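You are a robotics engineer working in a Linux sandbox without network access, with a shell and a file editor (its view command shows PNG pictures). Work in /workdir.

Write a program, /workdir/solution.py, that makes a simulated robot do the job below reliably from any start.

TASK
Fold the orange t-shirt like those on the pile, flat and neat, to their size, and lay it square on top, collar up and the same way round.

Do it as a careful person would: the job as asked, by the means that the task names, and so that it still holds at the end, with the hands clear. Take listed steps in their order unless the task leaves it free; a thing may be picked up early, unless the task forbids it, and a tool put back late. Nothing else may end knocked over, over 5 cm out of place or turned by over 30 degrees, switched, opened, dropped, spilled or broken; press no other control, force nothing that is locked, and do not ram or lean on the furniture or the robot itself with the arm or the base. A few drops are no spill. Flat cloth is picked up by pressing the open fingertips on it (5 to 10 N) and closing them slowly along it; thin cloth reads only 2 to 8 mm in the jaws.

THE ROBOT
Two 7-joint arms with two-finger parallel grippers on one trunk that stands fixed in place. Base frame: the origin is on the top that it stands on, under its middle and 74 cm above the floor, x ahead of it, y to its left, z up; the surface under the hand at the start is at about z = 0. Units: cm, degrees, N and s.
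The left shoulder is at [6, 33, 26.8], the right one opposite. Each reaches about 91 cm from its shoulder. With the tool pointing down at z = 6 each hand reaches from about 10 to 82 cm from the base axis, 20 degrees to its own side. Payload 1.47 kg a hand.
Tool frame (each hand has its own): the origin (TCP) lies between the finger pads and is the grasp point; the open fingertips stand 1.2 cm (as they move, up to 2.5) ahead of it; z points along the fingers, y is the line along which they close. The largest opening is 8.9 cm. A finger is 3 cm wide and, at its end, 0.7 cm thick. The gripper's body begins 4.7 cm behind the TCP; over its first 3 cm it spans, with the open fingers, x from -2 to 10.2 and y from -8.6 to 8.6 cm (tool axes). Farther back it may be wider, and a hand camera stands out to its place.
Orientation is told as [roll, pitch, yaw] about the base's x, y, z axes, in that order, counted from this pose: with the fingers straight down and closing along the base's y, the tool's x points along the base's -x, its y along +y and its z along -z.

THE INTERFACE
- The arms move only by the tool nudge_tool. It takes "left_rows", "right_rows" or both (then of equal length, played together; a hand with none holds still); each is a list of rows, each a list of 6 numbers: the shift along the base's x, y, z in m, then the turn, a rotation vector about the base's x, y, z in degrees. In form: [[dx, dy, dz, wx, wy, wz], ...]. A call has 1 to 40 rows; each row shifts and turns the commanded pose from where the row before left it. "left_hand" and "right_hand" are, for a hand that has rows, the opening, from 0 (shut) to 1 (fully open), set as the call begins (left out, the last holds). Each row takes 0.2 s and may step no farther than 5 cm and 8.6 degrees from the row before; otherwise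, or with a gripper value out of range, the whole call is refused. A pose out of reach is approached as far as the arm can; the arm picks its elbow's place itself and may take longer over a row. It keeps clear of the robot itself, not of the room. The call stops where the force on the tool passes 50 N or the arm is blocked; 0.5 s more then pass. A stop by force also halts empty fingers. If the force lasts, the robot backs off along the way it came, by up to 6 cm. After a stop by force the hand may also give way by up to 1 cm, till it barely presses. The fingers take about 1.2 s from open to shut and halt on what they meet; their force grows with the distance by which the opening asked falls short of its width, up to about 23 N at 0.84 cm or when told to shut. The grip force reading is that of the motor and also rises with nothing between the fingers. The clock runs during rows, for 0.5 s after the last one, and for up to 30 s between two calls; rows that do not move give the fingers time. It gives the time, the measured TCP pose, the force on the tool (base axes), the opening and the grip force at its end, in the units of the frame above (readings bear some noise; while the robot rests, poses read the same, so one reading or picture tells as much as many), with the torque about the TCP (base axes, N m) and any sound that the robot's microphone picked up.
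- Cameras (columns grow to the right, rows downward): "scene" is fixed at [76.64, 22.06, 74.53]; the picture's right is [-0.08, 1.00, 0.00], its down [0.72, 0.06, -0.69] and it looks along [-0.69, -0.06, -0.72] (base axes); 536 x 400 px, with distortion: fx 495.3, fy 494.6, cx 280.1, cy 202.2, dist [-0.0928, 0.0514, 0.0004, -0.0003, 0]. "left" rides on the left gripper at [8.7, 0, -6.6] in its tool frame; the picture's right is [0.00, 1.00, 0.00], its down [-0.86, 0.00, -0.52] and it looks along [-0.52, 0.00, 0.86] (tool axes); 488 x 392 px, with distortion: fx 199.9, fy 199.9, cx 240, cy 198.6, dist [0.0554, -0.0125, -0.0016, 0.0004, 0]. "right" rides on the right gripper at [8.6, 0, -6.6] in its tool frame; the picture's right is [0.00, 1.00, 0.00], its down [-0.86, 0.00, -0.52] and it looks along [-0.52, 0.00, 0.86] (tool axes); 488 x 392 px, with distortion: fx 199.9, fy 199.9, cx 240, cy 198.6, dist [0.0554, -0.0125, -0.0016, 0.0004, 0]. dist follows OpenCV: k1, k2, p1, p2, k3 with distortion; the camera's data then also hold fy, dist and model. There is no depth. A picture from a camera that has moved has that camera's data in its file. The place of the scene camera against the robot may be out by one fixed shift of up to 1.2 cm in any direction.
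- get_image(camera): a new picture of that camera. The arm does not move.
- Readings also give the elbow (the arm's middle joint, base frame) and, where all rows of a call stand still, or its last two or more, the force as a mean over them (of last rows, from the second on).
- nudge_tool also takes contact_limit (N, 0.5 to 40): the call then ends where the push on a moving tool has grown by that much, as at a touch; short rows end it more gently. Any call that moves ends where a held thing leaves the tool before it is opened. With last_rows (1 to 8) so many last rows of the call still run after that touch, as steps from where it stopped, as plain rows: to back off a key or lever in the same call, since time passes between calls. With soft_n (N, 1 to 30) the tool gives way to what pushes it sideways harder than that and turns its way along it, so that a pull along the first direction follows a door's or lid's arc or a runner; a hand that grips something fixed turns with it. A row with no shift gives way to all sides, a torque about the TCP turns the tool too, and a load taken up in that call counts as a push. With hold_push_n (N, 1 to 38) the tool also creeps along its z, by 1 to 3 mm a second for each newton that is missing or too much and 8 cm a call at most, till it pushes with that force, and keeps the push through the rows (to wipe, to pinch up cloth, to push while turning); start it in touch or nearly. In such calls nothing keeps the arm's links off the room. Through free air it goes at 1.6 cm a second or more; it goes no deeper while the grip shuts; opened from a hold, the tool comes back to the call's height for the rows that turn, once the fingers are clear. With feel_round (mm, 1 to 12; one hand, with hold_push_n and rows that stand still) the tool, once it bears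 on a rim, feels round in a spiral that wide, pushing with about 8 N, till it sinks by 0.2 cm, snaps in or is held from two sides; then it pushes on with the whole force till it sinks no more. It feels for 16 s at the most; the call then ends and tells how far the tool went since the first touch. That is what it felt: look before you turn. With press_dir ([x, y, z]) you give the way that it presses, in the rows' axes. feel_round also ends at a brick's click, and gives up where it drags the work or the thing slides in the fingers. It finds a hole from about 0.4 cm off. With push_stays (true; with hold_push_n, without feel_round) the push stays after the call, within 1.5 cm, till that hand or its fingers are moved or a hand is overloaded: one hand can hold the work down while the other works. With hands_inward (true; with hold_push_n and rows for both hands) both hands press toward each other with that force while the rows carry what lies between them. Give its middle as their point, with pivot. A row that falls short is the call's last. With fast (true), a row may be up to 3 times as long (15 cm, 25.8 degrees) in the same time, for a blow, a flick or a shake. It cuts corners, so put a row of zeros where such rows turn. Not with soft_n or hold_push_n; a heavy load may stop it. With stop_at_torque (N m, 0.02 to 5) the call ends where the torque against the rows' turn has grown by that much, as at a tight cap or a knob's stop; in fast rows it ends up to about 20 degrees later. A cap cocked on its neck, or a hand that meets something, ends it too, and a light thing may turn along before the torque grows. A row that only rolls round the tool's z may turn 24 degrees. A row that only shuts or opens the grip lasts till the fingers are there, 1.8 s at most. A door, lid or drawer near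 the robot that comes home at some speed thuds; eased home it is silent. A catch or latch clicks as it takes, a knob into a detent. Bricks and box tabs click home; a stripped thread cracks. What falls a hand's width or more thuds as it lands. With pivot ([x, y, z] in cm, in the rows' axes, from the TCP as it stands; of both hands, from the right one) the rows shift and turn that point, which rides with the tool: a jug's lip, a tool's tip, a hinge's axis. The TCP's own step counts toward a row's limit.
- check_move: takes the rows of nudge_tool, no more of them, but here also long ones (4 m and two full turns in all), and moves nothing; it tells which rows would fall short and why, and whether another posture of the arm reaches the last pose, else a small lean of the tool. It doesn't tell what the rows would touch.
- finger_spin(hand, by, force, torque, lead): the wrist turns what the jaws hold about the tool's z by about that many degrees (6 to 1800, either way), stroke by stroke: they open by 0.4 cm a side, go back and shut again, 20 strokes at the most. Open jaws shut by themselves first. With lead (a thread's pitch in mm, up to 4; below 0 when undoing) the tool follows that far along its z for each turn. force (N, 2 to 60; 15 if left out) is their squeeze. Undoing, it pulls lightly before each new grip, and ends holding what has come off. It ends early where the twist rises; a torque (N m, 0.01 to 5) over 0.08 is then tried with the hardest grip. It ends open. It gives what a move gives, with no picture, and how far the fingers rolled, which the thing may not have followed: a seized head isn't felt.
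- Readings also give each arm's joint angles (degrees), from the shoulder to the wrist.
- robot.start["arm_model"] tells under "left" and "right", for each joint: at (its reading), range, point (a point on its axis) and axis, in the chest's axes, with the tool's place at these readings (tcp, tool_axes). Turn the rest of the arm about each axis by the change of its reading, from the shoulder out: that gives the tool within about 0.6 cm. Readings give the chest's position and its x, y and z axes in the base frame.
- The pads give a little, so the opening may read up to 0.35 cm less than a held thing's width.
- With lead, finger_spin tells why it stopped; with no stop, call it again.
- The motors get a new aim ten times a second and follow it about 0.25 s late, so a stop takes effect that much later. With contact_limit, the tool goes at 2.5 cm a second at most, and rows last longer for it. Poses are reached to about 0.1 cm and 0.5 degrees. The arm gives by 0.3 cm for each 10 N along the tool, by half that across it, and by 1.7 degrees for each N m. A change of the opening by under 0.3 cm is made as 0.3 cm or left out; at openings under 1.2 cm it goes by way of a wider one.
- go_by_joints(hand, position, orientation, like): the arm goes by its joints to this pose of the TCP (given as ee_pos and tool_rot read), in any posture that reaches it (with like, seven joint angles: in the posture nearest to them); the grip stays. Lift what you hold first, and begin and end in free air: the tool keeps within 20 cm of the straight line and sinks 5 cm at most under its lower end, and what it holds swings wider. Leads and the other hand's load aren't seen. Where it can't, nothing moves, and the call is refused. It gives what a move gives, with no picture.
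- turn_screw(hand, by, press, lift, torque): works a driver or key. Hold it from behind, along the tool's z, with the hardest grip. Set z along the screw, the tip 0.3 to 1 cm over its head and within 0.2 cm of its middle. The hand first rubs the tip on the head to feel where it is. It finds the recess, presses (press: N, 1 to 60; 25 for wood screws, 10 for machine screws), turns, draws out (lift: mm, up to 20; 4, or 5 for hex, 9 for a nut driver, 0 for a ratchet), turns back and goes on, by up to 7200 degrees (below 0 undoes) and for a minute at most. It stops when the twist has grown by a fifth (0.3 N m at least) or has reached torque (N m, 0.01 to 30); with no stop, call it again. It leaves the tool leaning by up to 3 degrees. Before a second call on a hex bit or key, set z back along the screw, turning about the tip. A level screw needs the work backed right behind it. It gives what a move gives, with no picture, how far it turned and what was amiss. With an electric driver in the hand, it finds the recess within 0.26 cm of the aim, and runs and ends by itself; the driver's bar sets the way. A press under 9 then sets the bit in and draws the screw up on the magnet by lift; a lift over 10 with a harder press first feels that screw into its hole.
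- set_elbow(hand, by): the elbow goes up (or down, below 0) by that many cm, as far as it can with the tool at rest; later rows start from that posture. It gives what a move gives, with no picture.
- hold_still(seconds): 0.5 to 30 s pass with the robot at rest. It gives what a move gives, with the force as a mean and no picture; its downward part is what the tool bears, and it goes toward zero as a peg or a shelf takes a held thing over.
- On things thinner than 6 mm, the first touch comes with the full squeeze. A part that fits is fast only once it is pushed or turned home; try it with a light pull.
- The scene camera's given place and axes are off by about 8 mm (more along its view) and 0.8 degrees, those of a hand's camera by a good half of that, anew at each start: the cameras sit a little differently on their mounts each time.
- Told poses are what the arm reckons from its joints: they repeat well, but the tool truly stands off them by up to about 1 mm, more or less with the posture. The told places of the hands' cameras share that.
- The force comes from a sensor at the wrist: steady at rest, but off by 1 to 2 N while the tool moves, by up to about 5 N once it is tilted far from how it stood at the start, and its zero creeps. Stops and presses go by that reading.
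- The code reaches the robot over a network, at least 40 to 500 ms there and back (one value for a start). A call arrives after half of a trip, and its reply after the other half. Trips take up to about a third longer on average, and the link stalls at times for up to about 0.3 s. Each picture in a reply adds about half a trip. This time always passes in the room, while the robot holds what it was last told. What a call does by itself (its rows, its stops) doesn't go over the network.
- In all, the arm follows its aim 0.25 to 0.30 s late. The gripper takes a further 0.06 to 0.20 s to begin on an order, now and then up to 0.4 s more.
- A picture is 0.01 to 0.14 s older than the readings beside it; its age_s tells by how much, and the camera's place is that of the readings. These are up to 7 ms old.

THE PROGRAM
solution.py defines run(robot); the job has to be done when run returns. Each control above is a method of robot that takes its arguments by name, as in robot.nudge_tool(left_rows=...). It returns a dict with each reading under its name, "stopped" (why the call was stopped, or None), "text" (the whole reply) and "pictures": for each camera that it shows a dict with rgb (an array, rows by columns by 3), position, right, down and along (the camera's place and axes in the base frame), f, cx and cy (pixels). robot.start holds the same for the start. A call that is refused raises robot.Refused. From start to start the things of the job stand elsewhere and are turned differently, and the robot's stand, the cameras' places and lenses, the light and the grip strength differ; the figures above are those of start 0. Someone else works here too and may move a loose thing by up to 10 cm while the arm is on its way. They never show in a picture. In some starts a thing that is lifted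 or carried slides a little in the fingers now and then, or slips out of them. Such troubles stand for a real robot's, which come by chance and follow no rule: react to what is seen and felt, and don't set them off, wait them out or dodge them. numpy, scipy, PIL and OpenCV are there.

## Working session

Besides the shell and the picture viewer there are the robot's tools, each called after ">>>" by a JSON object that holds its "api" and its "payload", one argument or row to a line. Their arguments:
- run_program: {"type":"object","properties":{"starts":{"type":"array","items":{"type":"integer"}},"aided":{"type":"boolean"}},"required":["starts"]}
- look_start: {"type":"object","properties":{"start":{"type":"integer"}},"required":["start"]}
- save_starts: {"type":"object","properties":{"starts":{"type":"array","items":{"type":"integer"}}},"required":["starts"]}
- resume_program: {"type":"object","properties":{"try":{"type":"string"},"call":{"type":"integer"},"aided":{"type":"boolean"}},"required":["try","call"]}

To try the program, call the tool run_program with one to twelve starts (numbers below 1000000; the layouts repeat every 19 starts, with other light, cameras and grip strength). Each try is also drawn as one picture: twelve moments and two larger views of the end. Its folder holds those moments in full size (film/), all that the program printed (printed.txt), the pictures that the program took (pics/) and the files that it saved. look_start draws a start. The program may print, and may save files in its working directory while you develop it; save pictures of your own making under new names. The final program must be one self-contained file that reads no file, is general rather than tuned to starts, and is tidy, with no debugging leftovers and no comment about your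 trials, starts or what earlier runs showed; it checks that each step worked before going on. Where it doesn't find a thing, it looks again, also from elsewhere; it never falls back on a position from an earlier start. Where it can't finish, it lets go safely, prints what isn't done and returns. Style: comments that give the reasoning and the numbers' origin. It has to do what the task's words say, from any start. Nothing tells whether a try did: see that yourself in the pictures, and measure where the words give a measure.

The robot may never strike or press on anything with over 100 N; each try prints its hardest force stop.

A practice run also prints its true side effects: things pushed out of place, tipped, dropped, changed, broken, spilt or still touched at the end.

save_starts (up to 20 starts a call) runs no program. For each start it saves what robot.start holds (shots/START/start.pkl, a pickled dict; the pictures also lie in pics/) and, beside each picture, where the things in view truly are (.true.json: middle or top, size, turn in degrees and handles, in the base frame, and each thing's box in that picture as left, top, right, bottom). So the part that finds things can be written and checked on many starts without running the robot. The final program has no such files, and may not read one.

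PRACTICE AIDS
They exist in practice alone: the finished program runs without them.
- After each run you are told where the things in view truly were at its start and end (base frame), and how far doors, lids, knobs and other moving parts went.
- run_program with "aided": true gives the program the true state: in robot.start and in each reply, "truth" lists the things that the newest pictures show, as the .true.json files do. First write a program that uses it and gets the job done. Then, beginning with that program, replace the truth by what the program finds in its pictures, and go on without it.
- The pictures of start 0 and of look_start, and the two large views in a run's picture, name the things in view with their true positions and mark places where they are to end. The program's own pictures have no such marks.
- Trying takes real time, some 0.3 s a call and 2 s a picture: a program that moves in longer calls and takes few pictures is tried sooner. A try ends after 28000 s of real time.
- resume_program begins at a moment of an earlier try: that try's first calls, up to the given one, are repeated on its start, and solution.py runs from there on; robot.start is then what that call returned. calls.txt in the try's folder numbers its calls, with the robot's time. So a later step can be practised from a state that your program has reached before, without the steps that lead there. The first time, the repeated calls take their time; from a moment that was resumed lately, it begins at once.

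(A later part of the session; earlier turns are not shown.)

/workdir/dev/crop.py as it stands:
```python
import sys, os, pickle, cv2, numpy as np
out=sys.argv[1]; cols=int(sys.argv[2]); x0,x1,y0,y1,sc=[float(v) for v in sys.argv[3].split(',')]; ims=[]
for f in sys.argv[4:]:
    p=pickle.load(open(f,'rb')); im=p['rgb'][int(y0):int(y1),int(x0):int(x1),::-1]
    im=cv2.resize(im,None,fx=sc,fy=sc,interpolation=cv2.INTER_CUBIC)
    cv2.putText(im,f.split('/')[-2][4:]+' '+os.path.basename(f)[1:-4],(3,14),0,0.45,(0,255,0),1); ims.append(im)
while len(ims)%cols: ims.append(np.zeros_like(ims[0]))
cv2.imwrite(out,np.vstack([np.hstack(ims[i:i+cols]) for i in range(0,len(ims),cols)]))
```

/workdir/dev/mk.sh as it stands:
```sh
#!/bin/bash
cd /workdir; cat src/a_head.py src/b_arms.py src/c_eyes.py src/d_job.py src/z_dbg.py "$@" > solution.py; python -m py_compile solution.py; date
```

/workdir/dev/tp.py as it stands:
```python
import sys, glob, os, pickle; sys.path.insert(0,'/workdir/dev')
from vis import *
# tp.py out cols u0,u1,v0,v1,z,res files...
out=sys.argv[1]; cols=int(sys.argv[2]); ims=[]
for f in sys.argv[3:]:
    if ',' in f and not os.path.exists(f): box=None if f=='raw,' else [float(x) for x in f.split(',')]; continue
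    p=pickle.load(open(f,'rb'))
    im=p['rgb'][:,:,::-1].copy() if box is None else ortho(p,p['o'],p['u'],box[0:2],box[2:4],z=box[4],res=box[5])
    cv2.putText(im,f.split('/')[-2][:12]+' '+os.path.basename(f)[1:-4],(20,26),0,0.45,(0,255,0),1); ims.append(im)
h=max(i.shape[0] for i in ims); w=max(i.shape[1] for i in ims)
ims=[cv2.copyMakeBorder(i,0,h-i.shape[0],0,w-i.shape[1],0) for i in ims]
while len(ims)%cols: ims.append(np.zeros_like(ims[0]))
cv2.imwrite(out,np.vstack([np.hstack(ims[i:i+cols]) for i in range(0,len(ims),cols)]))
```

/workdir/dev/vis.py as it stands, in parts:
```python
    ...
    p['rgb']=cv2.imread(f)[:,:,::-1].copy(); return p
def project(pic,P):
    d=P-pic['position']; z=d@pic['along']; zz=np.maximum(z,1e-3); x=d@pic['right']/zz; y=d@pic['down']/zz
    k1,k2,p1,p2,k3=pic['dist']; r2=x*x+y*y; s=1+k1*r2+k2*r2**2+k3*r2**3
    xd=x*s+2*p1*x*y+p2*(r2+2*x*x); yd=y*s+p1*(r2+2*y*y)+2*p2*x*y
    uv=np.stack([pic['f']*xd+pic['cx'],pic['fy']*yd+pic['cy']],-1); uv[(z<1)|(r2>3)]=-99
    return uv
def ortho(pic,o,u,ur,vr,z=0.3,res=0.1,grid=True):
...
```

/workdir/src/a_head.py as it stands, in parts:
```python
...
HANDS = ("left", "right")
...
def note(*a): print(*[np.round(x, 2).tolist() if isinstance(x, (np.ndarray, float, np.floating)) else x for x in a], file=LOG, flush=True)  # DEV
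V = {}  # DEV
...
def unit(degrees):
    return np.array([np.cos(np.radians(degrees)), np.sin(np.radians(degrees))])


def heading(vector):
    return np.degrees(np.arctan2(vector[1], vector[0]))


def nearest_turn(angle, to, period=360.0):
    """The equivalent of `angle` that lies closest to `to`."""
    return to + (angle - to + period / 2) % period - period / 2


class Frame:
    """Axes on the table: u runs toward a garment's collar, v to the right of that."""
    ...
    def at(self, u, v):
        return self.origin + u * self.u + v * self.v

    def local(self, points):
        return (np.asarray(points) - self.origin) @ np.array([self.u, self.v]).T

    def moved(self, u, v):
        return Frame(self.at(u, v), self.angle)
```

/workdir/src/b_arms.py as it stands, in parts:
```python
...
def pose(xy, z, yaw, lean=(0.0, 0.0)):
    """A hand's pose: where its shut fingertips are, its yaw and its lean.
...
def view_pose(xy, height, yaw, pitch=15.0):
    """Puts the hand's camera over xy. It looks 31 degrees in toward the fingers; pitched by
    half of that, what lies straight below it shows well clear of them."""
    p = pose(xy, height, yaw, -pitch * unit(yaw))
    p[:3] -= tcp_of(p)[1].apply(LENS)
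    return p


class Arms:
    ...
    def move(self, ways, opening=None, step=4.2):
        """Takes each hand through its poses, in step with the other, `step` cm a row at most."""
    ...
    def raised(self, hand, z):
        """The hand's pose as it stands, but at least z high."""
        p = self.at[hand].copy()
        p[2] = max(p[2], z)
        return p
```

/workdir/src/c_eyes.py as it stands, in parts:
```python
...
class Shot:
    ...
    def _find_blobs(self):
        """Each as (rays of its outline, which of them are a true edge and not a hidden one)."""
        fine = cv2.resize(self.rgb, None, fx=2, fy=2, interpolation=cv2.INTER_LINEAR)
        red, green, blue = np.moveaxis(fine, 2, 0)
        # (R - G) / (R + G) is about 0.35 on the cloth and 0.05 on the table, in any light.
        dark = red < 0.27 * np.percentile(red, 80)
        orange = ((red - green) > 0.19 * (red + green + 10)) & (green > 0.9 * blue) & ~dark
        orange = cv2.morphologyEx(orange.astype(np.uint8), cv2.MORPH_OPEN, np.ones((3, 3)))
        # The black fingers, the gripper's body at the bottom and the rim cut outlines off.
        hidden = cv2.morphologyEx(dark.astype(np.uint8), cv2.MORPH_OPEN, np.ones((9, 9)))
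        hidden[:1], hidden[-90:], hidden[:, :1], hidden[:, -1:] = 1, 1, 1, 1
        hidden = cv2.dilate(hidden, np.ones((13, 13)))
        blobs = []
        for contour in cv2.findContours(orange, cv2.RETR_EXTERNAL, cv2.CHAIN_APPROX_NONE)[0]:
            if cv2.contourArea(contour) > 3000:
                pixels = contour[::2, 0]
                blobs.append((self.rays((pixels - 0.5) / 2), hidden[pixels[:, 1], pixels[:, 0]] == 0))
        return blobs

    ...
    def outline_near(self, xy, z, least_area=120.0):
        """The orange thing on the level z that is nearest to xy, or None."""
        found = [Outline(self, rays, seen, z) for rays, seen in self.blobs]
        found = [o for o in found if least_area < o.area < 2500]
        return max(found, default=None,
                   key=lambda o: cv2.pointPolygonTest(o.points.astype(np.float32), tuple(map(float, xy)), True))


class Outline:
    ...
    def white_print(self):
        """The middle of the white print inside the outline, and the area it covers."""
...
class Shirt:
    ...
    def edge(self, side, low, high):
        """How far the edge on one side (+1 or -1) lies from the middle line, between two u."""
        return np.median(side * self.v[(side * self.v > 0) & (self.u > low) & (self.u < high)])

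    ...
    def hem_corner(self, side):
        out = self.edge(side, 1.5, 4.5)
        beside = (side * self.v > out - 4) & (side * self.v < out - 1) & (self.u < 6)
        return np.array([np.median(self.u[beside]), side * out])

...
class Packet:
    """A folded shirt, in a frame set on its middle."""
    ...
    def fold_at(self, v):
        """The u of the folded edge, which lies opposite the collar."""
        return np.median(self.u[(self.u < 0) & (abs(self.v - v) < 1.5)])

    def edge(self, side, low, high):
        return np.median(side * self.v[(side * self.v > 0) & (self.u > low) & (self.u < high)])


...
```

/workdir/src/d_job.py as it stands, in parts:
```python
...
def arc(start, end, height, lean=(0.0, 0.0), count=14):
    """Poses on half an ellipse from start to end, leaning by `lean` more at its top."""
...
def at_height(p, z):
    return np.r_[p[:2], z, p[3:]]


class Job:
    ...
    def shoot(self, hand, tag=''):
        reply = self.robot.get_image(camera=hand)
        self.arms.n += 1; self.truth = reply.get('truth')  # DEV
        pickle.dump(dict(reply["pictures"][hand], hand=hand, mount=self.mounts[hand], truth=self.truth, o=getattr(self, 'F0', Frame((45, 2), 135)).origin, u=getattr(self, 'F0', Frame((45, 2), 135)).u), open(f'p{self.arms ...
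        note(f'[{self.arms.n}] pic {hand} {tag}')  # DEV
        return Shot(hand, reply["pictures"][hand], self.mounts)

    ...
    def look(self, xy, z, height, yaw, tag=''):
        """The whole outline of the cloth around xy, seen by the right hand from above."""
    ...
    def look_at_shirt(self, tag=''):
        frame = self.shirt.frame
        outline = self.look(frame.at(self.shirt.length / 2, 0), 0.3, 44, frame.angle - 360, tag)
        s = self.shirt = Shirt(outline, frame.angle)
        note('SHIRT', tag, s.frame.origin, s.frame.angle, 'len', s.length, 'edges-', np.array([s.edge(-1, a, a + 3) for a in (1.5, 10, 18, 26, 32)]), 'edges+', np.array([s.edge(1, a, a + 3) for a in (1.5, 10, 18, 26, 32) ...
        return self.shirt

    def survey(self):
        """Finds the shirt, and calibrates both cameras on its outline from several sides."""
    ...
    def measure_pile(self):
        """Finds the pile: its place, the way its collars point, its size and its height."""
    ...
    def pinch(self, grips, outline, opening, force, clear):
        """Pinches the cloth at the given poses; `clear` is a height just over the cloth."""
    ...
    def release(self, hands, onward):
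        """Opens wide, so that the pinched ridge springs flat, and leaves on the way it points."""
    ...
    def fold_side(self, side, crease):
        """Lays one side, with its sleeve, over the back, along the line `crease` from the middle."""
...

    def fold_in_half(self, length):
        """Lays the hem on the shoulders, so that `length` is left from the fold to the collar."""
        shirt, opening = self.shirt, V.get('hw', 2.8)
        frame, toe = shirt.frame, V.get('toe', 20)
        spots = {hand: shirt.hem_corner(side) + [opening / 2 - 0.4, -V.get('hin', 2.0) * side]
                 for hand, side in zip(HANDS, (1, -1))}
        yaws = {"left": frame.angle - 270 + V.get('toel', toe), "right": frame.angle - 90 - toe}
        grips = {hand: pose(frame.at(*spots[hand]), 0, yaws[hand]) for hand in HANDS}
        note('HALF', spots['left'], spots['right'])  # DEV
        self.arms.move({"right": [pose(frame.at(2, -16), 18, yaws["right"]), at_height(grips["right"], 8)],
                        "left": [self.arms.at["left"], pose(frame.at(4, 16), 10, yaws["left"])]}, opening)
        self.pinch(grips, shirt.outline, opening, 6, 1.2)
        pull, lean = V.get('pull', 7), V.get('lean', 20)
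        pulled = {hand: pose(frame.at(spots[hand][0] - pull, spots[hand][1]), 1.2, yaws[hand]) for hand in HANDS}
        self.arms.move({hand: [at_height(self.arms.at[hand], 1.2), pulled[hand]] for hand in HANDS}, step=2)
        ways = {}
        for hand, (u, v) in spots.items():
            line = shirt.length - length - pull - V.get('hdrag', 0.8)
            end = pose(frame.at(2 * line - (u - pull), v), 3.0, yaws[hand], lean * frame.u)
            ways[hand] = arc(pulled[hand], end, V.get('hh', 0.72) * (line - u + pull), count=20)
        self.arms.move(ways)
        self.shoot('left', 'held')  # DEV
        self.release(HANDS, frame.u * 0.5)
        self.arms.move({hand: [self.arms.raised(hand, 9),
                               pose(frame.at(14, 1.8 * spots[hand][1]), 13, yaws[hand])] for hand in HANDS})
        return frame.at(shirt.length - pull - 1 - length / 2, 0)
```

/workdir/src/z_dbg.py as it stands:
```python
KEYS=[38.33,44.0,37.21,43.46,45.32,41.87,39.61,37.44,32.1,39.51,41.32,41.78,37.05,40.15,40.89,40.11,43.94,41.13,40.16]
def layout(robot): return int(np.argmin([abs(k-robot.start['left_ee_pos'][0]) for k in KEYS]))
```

```bash
cd /workdir; for s in 0 1 2 3 4 5 6 7 8 9 10 11; do echo == $s; grep -E "^(PILE|SHIRT top2|PINCH|STOP|PACKET)|reach|short" runs/013_start$s/log.txt | cut -c1-200; done
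```

```text
== 0
STOP the pile is not to be seen as a whole
== 1
PILE [66.94, 45.86] 19.82 size 17.13 18.97 top 6.25 miss 0.01 print [-2.24, -0.1] [37, 36]
PINCH [0.28, 0.36]
PINCH [0.32, 0.24]
SHIRT top2 [47.01, 1.8] 142.96 len 39.44 edges- [8.81, 8.88, 8.83, 8.73, 8.44] edges+ [8.47, 8.76, 8.68, 8.38, 8.09]
PINCH [0.32, 0.36]
[68] t=118.4 real=283 rows=3 open=None {}  right hand out of reach, approached as far as the arm can: row 2 (row 2: joint 1 at its end (1 is at the shoulder); short by 0.6 cm and 0.0 degrees)
STOP the right hand fell short of its aim
== 2
STOP the pile is not to be seen as a whole
== 3
STOP the pile is not to be seen as a whole
== 4
STOP the pile is not to be seen as a whole
== 5
STOP the pile is not to be seen as a whole
== 6
STOP the pile is not to be seen as a whole
== 7
PILE [63.14, 44.52] 65.34 size 17.38 19.21 top 5.7 miss 0.02 print [-2.28, -0.01] [37, 36]
PINCH [0.35, 0.35]
PINCH [0.38, 0.28]
SHIRT top2 [48.7, 5.19] 146.15 len 39.15 edges- [9.2, 9.1, 8.88, 8.8, 8.6] edges+ [9.2, 9.22, 8.98, 8.65, 8.47]
PINCH [0.32, 0.35]
PACKET [29.07, 18.51] 148.75 19.3 20.52
== 8
STOP the pile is not to be seen as a whole
== 9
PILE [64.85, 41.37] 57.34 size 17.21 18.98 top 5.91 miss 0.06 print [-2.21, -0.14] [37, 36]
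PINCH [0.24, 0.4]
PINCH [0.33, 0.4]
SHIRT top2 [48.03, -0.73] 138.3 len 39.23 edges- [8.71, 8.87, 8.86, 8.71, 8.43] edges+ [8.86, 8.99, 8.97, 8.81, 8.8]
PINCH [0.35, 0.33]
PACKET [27.0, 18.53] 137.82 19.34 21.23
== 10
STOP the pile is not to be seen as a whole
== 11
PILE [64.47, 40.81] 18.15 size 17.3 19.15 top 6.13 miss 0.13 print [-2.33, 0.03] [38, 40]
PINCH [0.56, 0.23]
PINCH [0.26, 0.33]
SHIRT top2 [47.33, 1.81] 140.08 len 39.48 edges- [8.93, 9.16, 9.24, 9.14, 8.98] edges+ [8.64, 8.85, 8.78, 8.52, 8.54]
PINCH [0.33, 0.33]
PACKET [29.41, 16.67] 142.97 18.73 20.72
```

```bash
cd /workdir; python - <<'E'
s=open('dev/vis.py').read()
if 'mount' not in s:
    s=s.replace("def project(pic,P):\n","""def project(pic,P):
    if 'mount' in pic:
        from scipy.spatial.transform import Rotation
        A=np.array([pic[k] for k in ('right','down','along')],float).T; m=pic['mount']; B=A@Rotation.from_rotvec(m[3:],degrees=True).as_matrix()
        pic=dict(pic,position=np.array(pic['position'])+A@m[:3],right=B[:,0],down=B[:,1],along=B[:,2])
""")
    open('dev/vis.py','w').write(s)
E
python dev/tp.py tmp/a.png 4 -3,42,-14,14,0.5,0.1 $(for s in 1 7 9 11; do ls runs/013_start$s/*top2.pkl | tail -1; done) 6,38,-14,14,1,0.1 $(for s in 7 9 11; do ls runs/013_start$s/*top3.pkl|tail -1; done); python dev/crop.py tmp/b.png 4 0,488,0,392,0.7 runs/013_start0/*pile.pkl runs/013_start9/*held.pkl runs/013_start4/*pile.pkl runs/013_start11/*held.pkl; tail -22 runs/013_start1/log.txt | cut -c1-220
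```

```text
     r [42.2, -3.0, 0.4, 45.1, -0.1, -0.0] F [-1.6, -1.3, 6.4] w 2.8 g 0.8 q [158, -41, -117, 124, -52, 47, -149]
[62] t=108.6 real=226 rows=2 open=0.0 {'hold_push_n': 6} 
     l [50.1, 7.4, 0.5, -119.2, 0.2, 0.1] F [-1.8, 0.4, 6.2] w 0.32 g 28.2 q [12, 26, 17, 119, -13, 36, 100]
     r [42.2, -2.8, 0.4, 44.9, 0.4, 0.5] F [-0.7, 1.9, 5.5] w 0.36 g 27.9 q [158, -40, -117, 125, -52, 46, -148]
[63] t=109.4 real=232 rows=1 open=None {} 
     l [50.1, 7.4, 0.5, -119.2, 0.2, 0.1] F [-1.7, 0.4, 6.2] w 0.32 g 28.0 q [12, 26, 17, 119, -13, 36, 100]
     r [42.2, -2.8, 0.4, 44.9, 0.4, 0.5] F [-0.6, 1.9, 5.5] w 0.36 g 27.8 q [158, -40, -117, 125, -52, 46, -148]
PINCH [0.32, 0.36]
[64] t=110.9 real=241 rows=4 open=None {} 
     l [53.2, 5.2, 0.9, -119.1, 0.1, 0.2] F [-0.9, -0.5, 0.4] w 0.32 g 28.0 q [14, 31, 17, 109, -13, 40, 100]
     r [45.4, -5.8, 0.9, 44.8, -0.1, -0.3] F [0.0, 1.1, 0.0] w 0.36 g 27.5 q [153, -44, -115, 122, -54, 51, -153]
[65] t=115.5 real=266 rows=20 open=None {} 
     l [25.5, 26.2, 3.1, -118.9, -16.3, 11.8] F [-0.7, -0.5, 0.2] w 0.32 g 27.7 q [7, -14, 17, 162, 0, 50, 84]
     r [17.4, 15.7, 3.0, 45.4, -16.1, 11.9] F [0.1, 0.4, 0.1] w 0.36 g 27.8 q [175, -74, -98, 122, -69, 57, -114]
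[66] pic left held
[67] t=117.3 real=278 rows=1 open=5.0 {} 
     l [25.5, 26.2, 3.0, -119.0, -16.3, 11.7] F [-0.5, 0.1, -0.1] w 4.96 g 0.1 q [7, -14, 17, 162, 0, 50, 84]
     r [17.4, 15.7, 3.0, 45.3, -16.0, 11.8] F [-0.3, 0.1, 0.0] w 4.96 g 0.1 q [175, -74, -98, 122, -69, 57, -114]
[68] t=118.4 real=283 rows=3 open=None {}  right hand out of reach, approached as far as the arm can: row 2 (row 2: joint 1 at its end (1 is at the shoulder); short by 0.6 cm and 0.0 degrees)
     l [24.5, 26.9, 4.0, -119.0, -16.3, 11.7] F [-0.5, 0.0, -0.3] w 4.96 g 0.2 q [7, -19, 16, 164, 1, 53, 82]
     r [16.8, 16.1, 3.5, 45.2, -16.3, 12.0] F [-0.3, 0.0, 0.0] w 5.0 g 0.0 q [175, -86, -91, 121, -78, 69, -110]
STOP the right hand fell short of its aim
```

View /workdir/tmp/a.png

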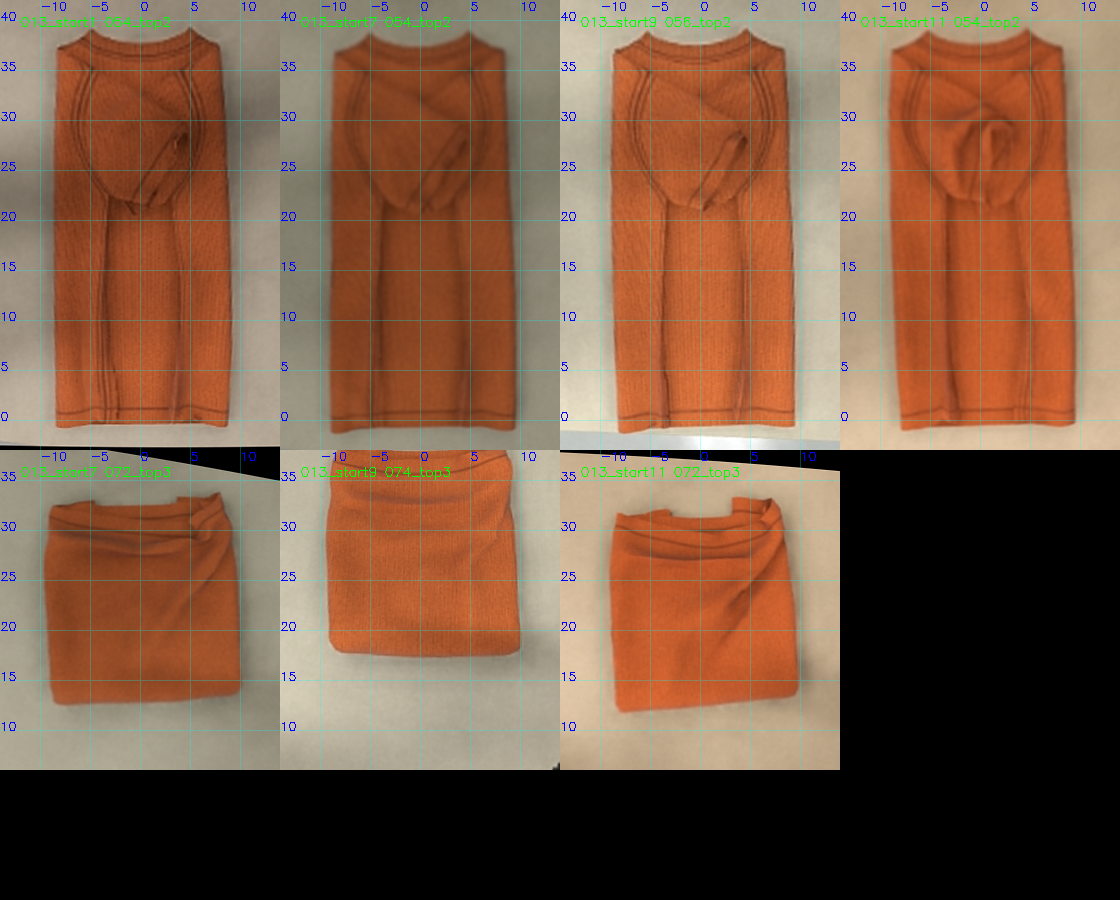

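View /workdir/tmp/b.png

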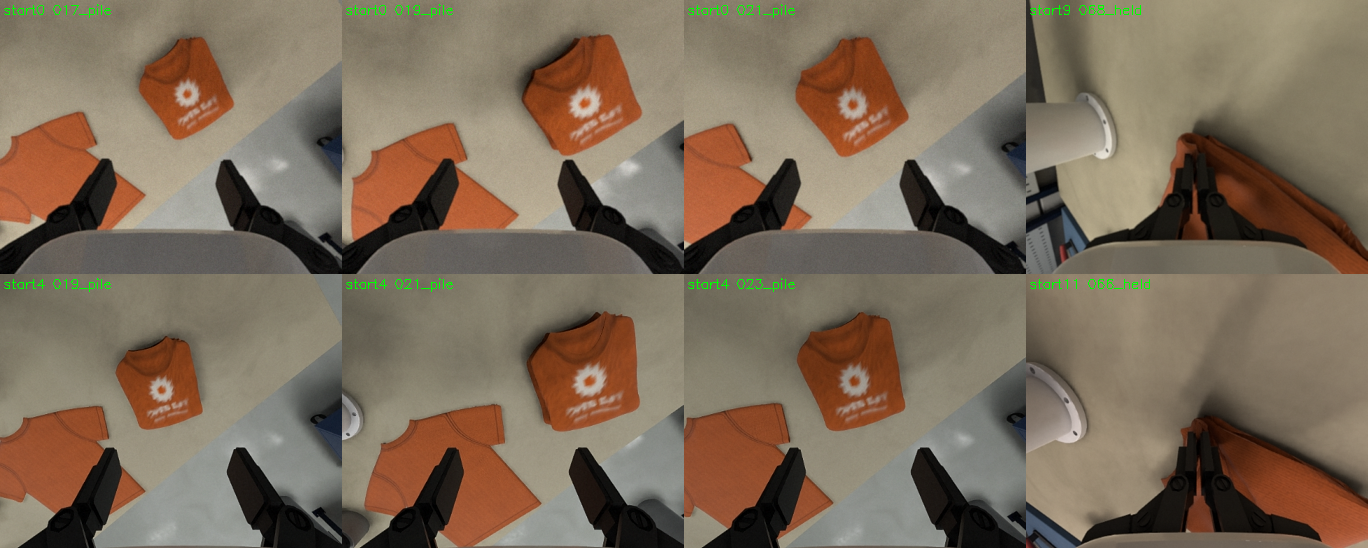

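```bash
cd /workdir; python - <<'E'
s=open('src/c_eyes.py').read()
s=s.replace("""        hidden[:1], hidden[-90:], hidden[:, :1], hidden[:, -1:] = 1, 1, 1, 1
""","""        hidden[-130:] = 1
        labels = cv2.connectedComponents(hidden)[1]
        hidden = (labels == labels[-1, 0]).astype(np.uint8)
        hidden[:1], hidden[:, :1], hidden[:, -1:] = 1, 1, 1
""")
open('src/c_eyes.py','w').write(s)
E
cat > dev/s3.py <<'E'
def run(robot):
    a=Arms(robot); F=Frame((45,2),135)
    for ll,rl,ry in ((0,0,-135),(10,0,-135),(20,0,-135),(10,10,-135),(0,0,-155),(0,0,-115),(0,0,-105)):
        a.move({'right':[pose(F.at(4,-16),10,ry,rl*F.v)]},2.8)
        a.move({'left':[pose(F.at(4,7),10,-135,-ll*F.v)]},2.8)
        try:
            a.move({'right':[pose(F.at(4,-2),10,ry,rl*F.v)]},step=0.7)
        except Trouble as e: pass
        print(ll,rl,ry,'gap',round(7-F.local(a.at['right'][:2])[1],1),[l for l in a.reply['text'].split('\n') if 'reach' in l],a.reply['stopped'],a.reply['right_force'])
        if ll==0 and ry==-135: pickle.dump(robot.get_image(camera='scene')['pictures']['scene'],open('p000_scene.pkl','wb'))
E
dev/mk.sh dev/s3.py; grep -A2 -E "^\[[0-9]+\] t=" runs/013_start9/log.txt | grep -E "^ +[lr] " | awk '{printf "%s ",$1; for(i=2;i<=5;i++)printf "%s",$i; printf " "; for(i=NF-6;i<=NF;i++)printf "%s",$i; print ""}' | awk 'BEGIN{p=""} {k=$1 $3; if(k!=last[$1]){print}; last[$1]=k}' | sort -s -k1,1 | awk '{printf "%-62s%s",$0,(NR%3?"":"\n")}'
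```

```text
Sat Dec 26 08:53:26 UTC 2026
l [52.0,44.0,20.0,-90.1, [-36,1,23,116,0,62,77]               l [55.0,27.3,21.0,-90.0, [-18,8,34,107,-20,71,113]            l [45.0,7.4,20.9,-90.0, [-4,10,47,105,-19,78,139]             
l [39.7,16.2,23.0,-150.3, [1,-29,29,139,1,58,57]              l [62.1,37.9,26.9,-89.5, [-16,17,21,85,-21,79,99]             l [50.9,36.4,20.9,-90.1, [-18,-3,21,121,-15,64,99]            
l [65.0,36.3,21.0,-90.2, [-15,25,23,84,-25,75,103]            l [52.0,43.9,20.0,-90.0, [-33,0,20,116,0,62,76]               l [41.2,34.6,9.0,-248.7, [-19,-12,16,150,5,42,-75]            
l [41.3,34.5,2.8,-248.1, [-19,-1,17,152,0,28,-71]             l [41.2,34.5,0.8,-248.0, [-19,2,17,153,-1,24,-69]             l [41.3,34.5,0.1,-248.0, [-19,3,16,153,-2,23,-69]             
l [26.3,18.7,2.2,-197.8, [9,-23,33,172,25,30,0]               l [26.3,18.7,2.2,-197.8, [9,-23,32,172,25,30,0]               l [24.1,16.5,4.2,-197.8, [15,-31,34,171,28,38,5]              
l [52.1,44.0,20.0,-197.9, [-17,1,3,116,0,62,-31]              l [13.1,3.1,9.0,-197.5, [26,-33,52,156,34,50,33]              l [13.1,3.0,2.8,-197.6, [17,-19,65,159,34,33,34]              
l [13.1,3.0,0.8,-197.1, [10,-13,72,160,29,26,38]              l [13.1,3.0,0.2,-197.0, [5,-10,76,160,26,24,41]               l [13.1,2.9,0.1,-196.9, [6,-10,76,160,26,23,41]               
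l [13.1,2.9,0.1,-196.9, [6,-10,76,160,26,23,40]               l [27.7,19.3,2.3,-247.5, [8,-21,29,170,21,29,-49]             l [29.7,21.5,4.3,-247.5, [5,-24,25,169,18,34,-54]             
l [52.1,44.1,20.0,-225.0, [-19,1,5,116,0,62,-58]              l [53.9,27.9,14.7,-164.4, [-6,6,13,119,-1,54,22]              l [55.7,14.0,10.1,-111.6, [9,18,12,111,-5,50,93]              
l [52.0,5.0,3.2,-111.7, [16,27,15,111,-10,42,107]             l [51.9,4.9,1.2,-111.8, [17,29,15,112,-11,39,107]             l [51.9,4.9,0.3,-111.8, [17,30,14,112,-12,38,107]             
l [51.9,4.8,0.3,-111.8, [17,30,14,112,-11,38,107]             l [54.9,2.4,0.8,-111.9, [19,35,14,102,-12,43,108]             l [29.0,25.4,3.0,-111.6, [12,7,13,142,-11,65,103]             
l [27.9,26.4,5.0,-111.7, [12,1,13,145,-9,67,101]              l [45.9,17.8,13.0,-111.8, [10,-2,10,132,0,50,89]              l [52.0,43.9,20.1,-111.6, [-5,0,-8,116,0,62,54]               
r [45.8,6.6,25.0,0.0, [40,16,5,87,-1,75,-134]                 r [26.2,18.3,32.9,-215.0, [80,20,-6,69,-12,94,108]            r [27.8,16.8,37.0,-214.9, [78,21,-6,62,-12,100,105]           
r [36.7,17.1,18.9,-135.0, [60,12,0,109,-5,44,18]              r [26.7,-0.8,23.1,-135.1, [61,-30,-2,145,-6,50,18]            r [39.2,3.0,18.9,-44.8, [68,6,-29,113,20,64,-105]             
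r [40.1,-23.9,24.1,-135.1, [49,-27,-29,133,-13,72,-17]        r [40.0,-24.0,24.0,-135.1, [49,-28,-29,134,-14,71,-17]        r [28.4,16.8,32.9,-223.1, [65,21,10,69,-17,97,117]            
r [55.3,10.8,12.2,-222.7, [38,42,5,69,-4,68,86]               r [55.4,10.6,2.7,-223.2, [38,48,4,75,-3,56,86]                r [55.3,10.8,0.9,-223.2, [38,50,4,74,-4,54,87]                
r [55.4,10.8,0.2,-223.2, [38,51,4,74,-4,54,87]                r [55.5,10.9,0.2,-223.2, [38,51,4,74,-4,53,87]                r [50.2,5.3,1.9,-223.2, [37,35,4,99,-3,46,86]                 
r [48.2,3.1,3.9,-223.2, [36,28,4,106,-3,45,85]                r [48.2,3.1,14.0,-223.2, [36,20,5,101,-1,59,85]               r [28.5,16.8,32.9,-223.1, [62,21,14,68,-18,97,117]            
r [37.8,-9.0,12.0,-222.4, [38,-6,-1,139,0,47,79]              r [37.9,-8.9,2.8,-222.4, [38,5,-1,143,0,30,79]                r [37.7,-8.9,0.8,-222.4, [38,8,-1,144,0,27,79]                
r [37.8,-8.8,0.2,-222.3, [38,10,-1,144,0,25,79]               r [37.9,-8.8,0.2,-222.1, [38,10,-1,143,0,25,78]               r [42.4,-3.7,2.0,-222.1, [39,17,0,128,0,34,80]                
r [42.5,-3.7,2.1,-222.6, [39,17,0,128,0,34,81]                r [44.4,-1.5,4.1,-222.6, [39,19,0,121,0,40,81]                r [44.5,-1.5,14.0,-222.6, [39,9,0,116,0,54,81]                
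r [29.5,17.3,32.9,-222.2, [63,23,12,66,-18,97,115]            r [39.6,-8.1,12.7,28.3, [51,-3,-14,134,-1,49,-170]            r [43.2,-5.3,8.0,28.3, [50,9,-14,128,3,42,-174]               
r [43.0,-5.3,3.2,28.3, [49,14,-12,130,5,35,-175]              r [43.0,-5.3,1.2,28.4, [48,18,-11,129,6,32,-176]              r [43.1,-5.2,0.4,28.4, [47,19,-10,129,6,31,-176]              
r [43.2,-5.1,0.4,28.4, [47,19,-10,129,6,31,-175]              r [45.9,-8.0,0.9,28.4, [30,19,1,128,-1,32,-175]               r [19.8,15.4,3.0,28.1, [5,36,57,130,11,23,-163]               
r [18.7,16.3,4.9,28.1, [3,35,61,130,8,24,-158]                r [29.5,-0.3,13.1,28.3, [-10,-16,62,137,18,51,-168]           r [29.5,-0.3,14.0,28.3, [-9,-17,61,136,18,53,-168]            
r [34.2,11.0,20.9,-45.0, [-7,17,64,107,-1,62,-79]             
```

>>> {"api": "run_program", "payload": {
  "starts": [0]
}}

```text
start 0: the program ran to its end; ended at 60 s after 22 calls; force stops 1, the hardest at 50 N; side effects: none; picture: runs/014_start0/film.png
truly, at the start (base frame, cm): orange t-shirt middle [30.0, 15.9, 0.2], its own corners (two of the hem, then the upper outer ends) [[55.3, 13.5, 0.2], [35.2, -8.9, 0.3], [7.1, 5.6, 0.3], [37.8, 39.8, 0.3]], the middle of its top edge [16.6, 28.0, 0.2], 100% lying open; folded orange t-shirt middle [65.9, 45.1, 5.1], turned 34.0 degrees; folded orange t-shirt middle [65.8, 45.6, 3.0], turned 35.0 degrees; folded orange t-shirt middle [65.8, 44.7, 1.0], turned 33.0 degrees
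truly, at the end (base frame, cm): orange t-shirt middle [30.0, 15.9, 0.2], its own corners (two of the hem, then the upper outer ends) [[55.3, 13.5, 0.2], [35.2, -8.9, 0.3], [7.1, 5.6, 0.3], [37.8, 39.8, 0.3]], the middle of its top edge [16.6, 28.0, 0.2], 100% lying open; folded orange t-shirt middle [65.9, 45.1, 5.1], turned 34.0 degrees; folded orange t-shirt middle [65.8, 44.7, 1.0], turned 33.0 degrees; folded orange t-shirt middle [65.8, 45.6, 3.0], turned 35.0 degrees
0 0 -135 gap 10.9 [] stopped in row 21 (left hand): the force on the tool passed its limit at 50 N (the readings are from after the stop) (hand on the other arm); the commanded pose is now the measured one [0.0, -0.3, -1.3]
10 0 -135 gap 9.8 [] None [-12.8, -13.6, -5.5]
20 0 -135 gap 9.3 [] None [-2.7, -2.7, -3.6]
10 10 -135 gap 9.5 [] None [-12.9, -13.2, 0.5]
0 0 -155 gap 9.8 [] None [-20.3, -17.9, 0.6]
0 0 -115 gap 9.9 [] None [-19.6, -21.3, 1.0]
0 0 -105 gap 9.4 [] None [-12.6, -5.1, 2.7]
```

```bash
cd /workdir; python - <<'E'
s=open('src/d_job.py').read()
a=s.index('    def fold_in_half(')
s=s[:a]+'''    def take_corners(self, frame, spots, outline, opening, force, clear):
        """Pinches an edge that lies across frame.u at its two corners.

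        Both hands face the same way, which keeps the wrists mid-range; so they would touch at
        11 cm apart, and the corners are 14 cm apart.
        """
        yaw = frame.angle - 270
        grips = {hand: pose(frame.at(*spots[hand]), 0, yaw) for hand in HANDS}
        self.arms.move({"right": [at_height(grips["right"], 14)]}, opening)
        self.arms.move({"left": [pose(frame.at(*spots["left"] + [0, 8]), 11, yaw)]}, opening)
        self.pinch(grips, outline, opening, force, clear)

    def part_hands(self, frame):
        """Takes both hands up, apart and back from the left arm's foot."""
        ways = {}
        for hand, side in zip(HANDS, (1, -1)):
            p = self.arms.raised(hand, 9)
            ways[hand] = [p, pose(p[:2] - 8 * frame.u + 6 * side * frame.v, 13, p[3])]
        self.arms.move(ways)

    def fold_in_half(self, length):
        """Lays the hem on the shoulders, so that `length` is left from the fold to the collar."""
        shirt, opening = self.shirt, V.get('hw', 2.8)
        frame, yaw = shirt.frame, shirt.frame.angle - 270
        spots = {hand: shirt.hem_corner(side) + [opening / 2 - 0.4, -V.get('hin', 1.8) * side]
                 for hand, side in zip(HANDS, (1, -1))}
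        note('HALF', spots['left'], spots['right'])  # DEV
        self.take_corners(frame, spots, shirt.outline, opening, 6, 1.2)
        pull, lean = V.get('pull', 7), V.get('lean', 25)
        pulled = {hand: pose(frame.at(spots[hand][0] - pull, spots[hand][1]), 1.2, yaw) for hand in HANDS}
        self.arms.move({hand: [at_height(self.arms.at[hand], 1.2), pulled[hand]] for hand in HANDS}, step=2)
        ways = {}
        for hand, (u, v) in spots.items():
            line = shirt.length - length - pull - V.get('hdrag', 1.2)
            end = pose(frame.at(2 * line - (u - pull), v), 3.0, yaw, lean * frame.u)
            ways[hand] = arc(pulled[hand], end, V.get('hh', 0.75) * (line - u + pull), count=20)
        self.arms.move(ways)
        self.release(HANDS, frame.u * 0.5)
        self.part_hands(frame)
        return frame.at(shirt.length - pull - 1 - length / 2, 0)

    def look_at_packet(self, xy, angle, tag=''):
        p = Packet(self.look(xy, 0.8, 32, -135, tag), angle)
        note('PACKET', tag, p.frame.origin, p.frame.angle, 'size', p.width, p.length, 'fill', p.outline.area / p.width / p.length, 'print', p.frame.local(p.outline.white_print()[0]), p.outline.white_print()[1])  # DEV
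        return p

    def turn_over(self, packet):
        """Hangs the packet from the corners of its fold and lays it down on its other face."""
        frame, opening, length = packet.frame, 3.6, packet.length
        spots = {}
        for hand, side in zip(HANDS, (1, -1)):
            v = side * (packet.edge(side, 2 - length / 2, 6 - length / 2) - V.get('fin', 2.3))
            spots[hand] = np.array([packet.fold_at(v) + opening / 2 - 0.5, v])
        self.take_corners(frame, spots, packet.outline, opening, 8, 2.6)
        middle = (spots["left"] + spots["right"]) / 2
        held = frame.moved(*middle)
        goal = Frame(self.shirt.frame.at(25, 9), frame.angle - V.get('fturn', 25))
        stations = [(held.moved(1, 0), 4), (held.moved(5, 0), 13), (held.moved(6, 0), length + 1.5),
                    (goal.moved(-22, 0), length + 1.5), (goal.moved(-17, 0), length - 2),
                    (goal.moved(-9, 0), 12), (goal.moved(-3, 0), 5.5), (goal, 2.8)]
        ways = {hand: [pose(f.at(*spots[hand] - middle), z, f.angle - 270) for f, z in stations]
                for hand in HANDS}
        self.arms.move({hand: way[:4] for hand, way in ways.items()}, step=2.0)
        self.shoot('scene', 'hang')  # DEV
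        self.arms.move({hand: way[4:] for hand, way in ways.items()}, step=2.0)
        self.release(HANDS, goal.u * 0.3)
        self.part_hands(goal)
        return goal.at(-length / 2, 0), goal.angle + 180

'''
s=s.replace('''mount=self.mounts[hand],''','''mount=self.mounts.get(hand, np.zeros(6)),''')
open('src/d_job.py','w').write(s)
E
cat > dev/s4.py <<'E'
def take_fold(j,p,yaw):
    F=p.frame; w=3.6
    g=pose(F.at(p.fold_at(0)+w/2-0.5,0),0,yaw)
    j.arms.move({'right':[j.arms.raised('right',20),pose((40,-20),22,-135)]})
    j.arms.move({'left':[at_height(g,12)]},w)
    j.pinch({'left':g},p.outline,w,8,2.6)
    return g
def watch(j):
    j.arms.move({'right':[pose((52,8),26,-128,-75*unit(-128))]},8.9)
def finish(j,yaw):
    G=j.pile.frame; a=j.arms
    j.shoot('right','laid')
    j.release(['left'],-G.u*0.3)
    a.move({'left':[a.raised('left',16),view_pose(G.origin,34,yaw if yaw>-200 else -270)]},8.9)
    j.F0=G
    o=j.shoot('left','end').outline_near(G.origin,j.pile_top+0.8); q=G.local(o.points)
    note('END u',q[:,0].min(),q[:,0].max(),'v',q[:,1].min(),q[:,1].max()); j.shoot('right','endR')
def drag(j,p,mode):
    G=j.pile.frame; a=j.arms; T=j.pile_top; L=j.pile.length
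    h0=nearest_turn(p.frame.angle-180,110); h1=nearest_turn(G.angle-180,-45)
    g=take_fold(j,p,h0-270)
    zc,back={'low':(9.5,13),'high':(14,9),'hang':(T+p.length+0.5,0)}[mode]
    S=g[:2]
    if mode=='hang':
        a.move({'left':[pose(S+unit(h0)*-2,6,h0-270),pose(S-unit(h0)*7+[6,0],p.length,h0-270)]},step=2)
        watch(j); j.shoot('right','hangR')
        a.move({'left':[pose((48,30),zc,(h0+h1)/2-270),pose(G.at(L/2+5,0),zc,h1-270)]},step=2.5)
        j.shoot('right','over')
        way=[(L/2-3,T+p.length-2.5),(L/2-10,T+12),(-L/2+3,T+6),(-L/2+1.0,T+2.6)]
        a.move({'left':[pose(G.at(u,0),z,h1-270) for u,z in way]},step=1.6)
        return finish(j,h1-270)
    # the tail keeps to the table and goes round the pile
    A0=S-back*unit(h0); b0=nearest_turn(heading(A0-G.origin),200); r0=np.linalg.norm(A0-G.origin); r1=L/2+1+back
    pts=[]
    for t in np.linspace(0,1,41):
        b=b0+(G.angle-b0)*t; r=r0+(r1-r0)*t+ (25-r1)*np.sin(np.pi*t)**0.7
        pts.append(G.origin+r*unit(b))
    pts=np.array(pts); hs=np.degrees(np.unwrap(np.radians(heading(np.gradient(pts,axis=0).T)))); hs+=nearest_turn(hs[0],h0)-hs[0]
    way=[pose(S,4,h0-270),pose(S,zc,h0-270)]
    for h in np.linspace(h0,hs[0],5)[1:]: way.append(pose(A0+back*unit(h),zc,h-270))
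    for A,h in list(zip(pts,hs))[3::3]: way.append(pose(A+back*unit(h),zc,h-270))
    for h in np.linspace(hs[-2],h1,6)[1:]: way.append(pose(pts[-1]+back*unit(h),zc,h-270))
    a.move({'left':way[:10]},step=2.5); watch(j); j.shoot('right','way')
    a.move({'left':way[10:]},step=2.5); j.shoot('right','edge')
    if mode=='low': up=[(L/2-4,T+6),(0,T+7.5)]
    else: up=[(L/2-4,T+10),(0,T+10)]
    a.move({'left':[pose(G.at(u,0),z,h1-270) for u,z in up]},step=1.6); j.shoot('right','over')
    a.move({'left':[pose(G.at(u,0),z,h1-270) for u,z in [(-L/2+4,T+5.5),(-L/2+1.0,T+2.6)]]},step=1.6)
    finish(j,h1-270)
def hangflip(j,p,lean):
    G=j.pile.frame; a=j.arms; T=j.pile_top; L=j.pile.length; F=p.frame
    y0=F.angle-450; g=take_fold(j,p,y0); S=g[:2]; zc=T+p.length-2
    a.move({'left':[pose(S+F.u,4,y0),pose(S+6*F.u,13,y0,lean*F.u/2),pose(S+8*F.u,p.length+2,y0,lean*F.u)]},step=1.8)
    watch(j); j.shoot('right','hangR')
    y1=G.angle-270
    a.move({'left':[pose((45,28),zc,(y0+y1)/2,lean*unit((y0+y1)/2+90)),pose(G.at(L/2+5,0),zc,y1,-lean*G.u)]},step=2.5)
    j.shoot('right','over')
    way=[(L/2-3,T+p.length-3.5,1),(L/2-10,T+11,0.7),(-L/2+3,T+5.5,0.3),(-L/2+1.0,T+2.6,0)]
    a.move({'left':[pose(G.at(u,0),z,y1,-k*lean*G.u) for u,z,k in way]},step=1.6)
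    finish(j,y1)
def run(robot):
    V.update({0:dict(m='low'),1:dict(m='high'),2:dict(m='hang'),3:dict(m=0),4:dict(m=40),5:dict(m=-40),6:dict(m='high'),7:dict(m='low'),
              8:dict(m='hang'),9:dict(m='high'),10:dict(m=0),11:dict(m=20)}.get(layout(robot),{}))
    j=Job(robot)
    try:
        j.survey(); j.F0=j.shirt.frame; j.measure_pile()
        W=j.pile.width+0.3
        for side in (1,-1):
            j.look_at_shirt('top%d'%(side<0)); j.fold_side(side,W/2)
        s=j.look_at_shirt('top2')
        c=j.fold_in_half(20.2)
        p=j.look_at_packet(c,s.frame.angle,'top3')
        if isinstance(V['m'],str):
            p=j.look_at_packet(*j.turn_over(p),'top4')
            drag(j,p,V['m'])
        else: hangflip(j,p,V['m'])
    except Trouble as e: print('STOP',e); note('STOP',e)
E
dev/mk.sh dev/s4.py
cat > dev/sum.sh <<'E'
#!/bin/bash
# sum.sh RUNNO pattern
cd /workdir; for d in $(ls -d runs/$1_start* | sort -t t -k3 -n); do echo "== ${d#runs/} $(grep ^PINCH $d/log.txt | sed 's/PINCH//; s/, / /g' | tr -d '\n')"; grep -E "${2:-^(STOP|PACKET|END)}|reach|short|stopped" $d/log.txt | cut -c1-${3:-170}; done
E
chmod +x dev/sum.sh
```

```text
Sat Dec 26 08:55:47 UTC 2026
```

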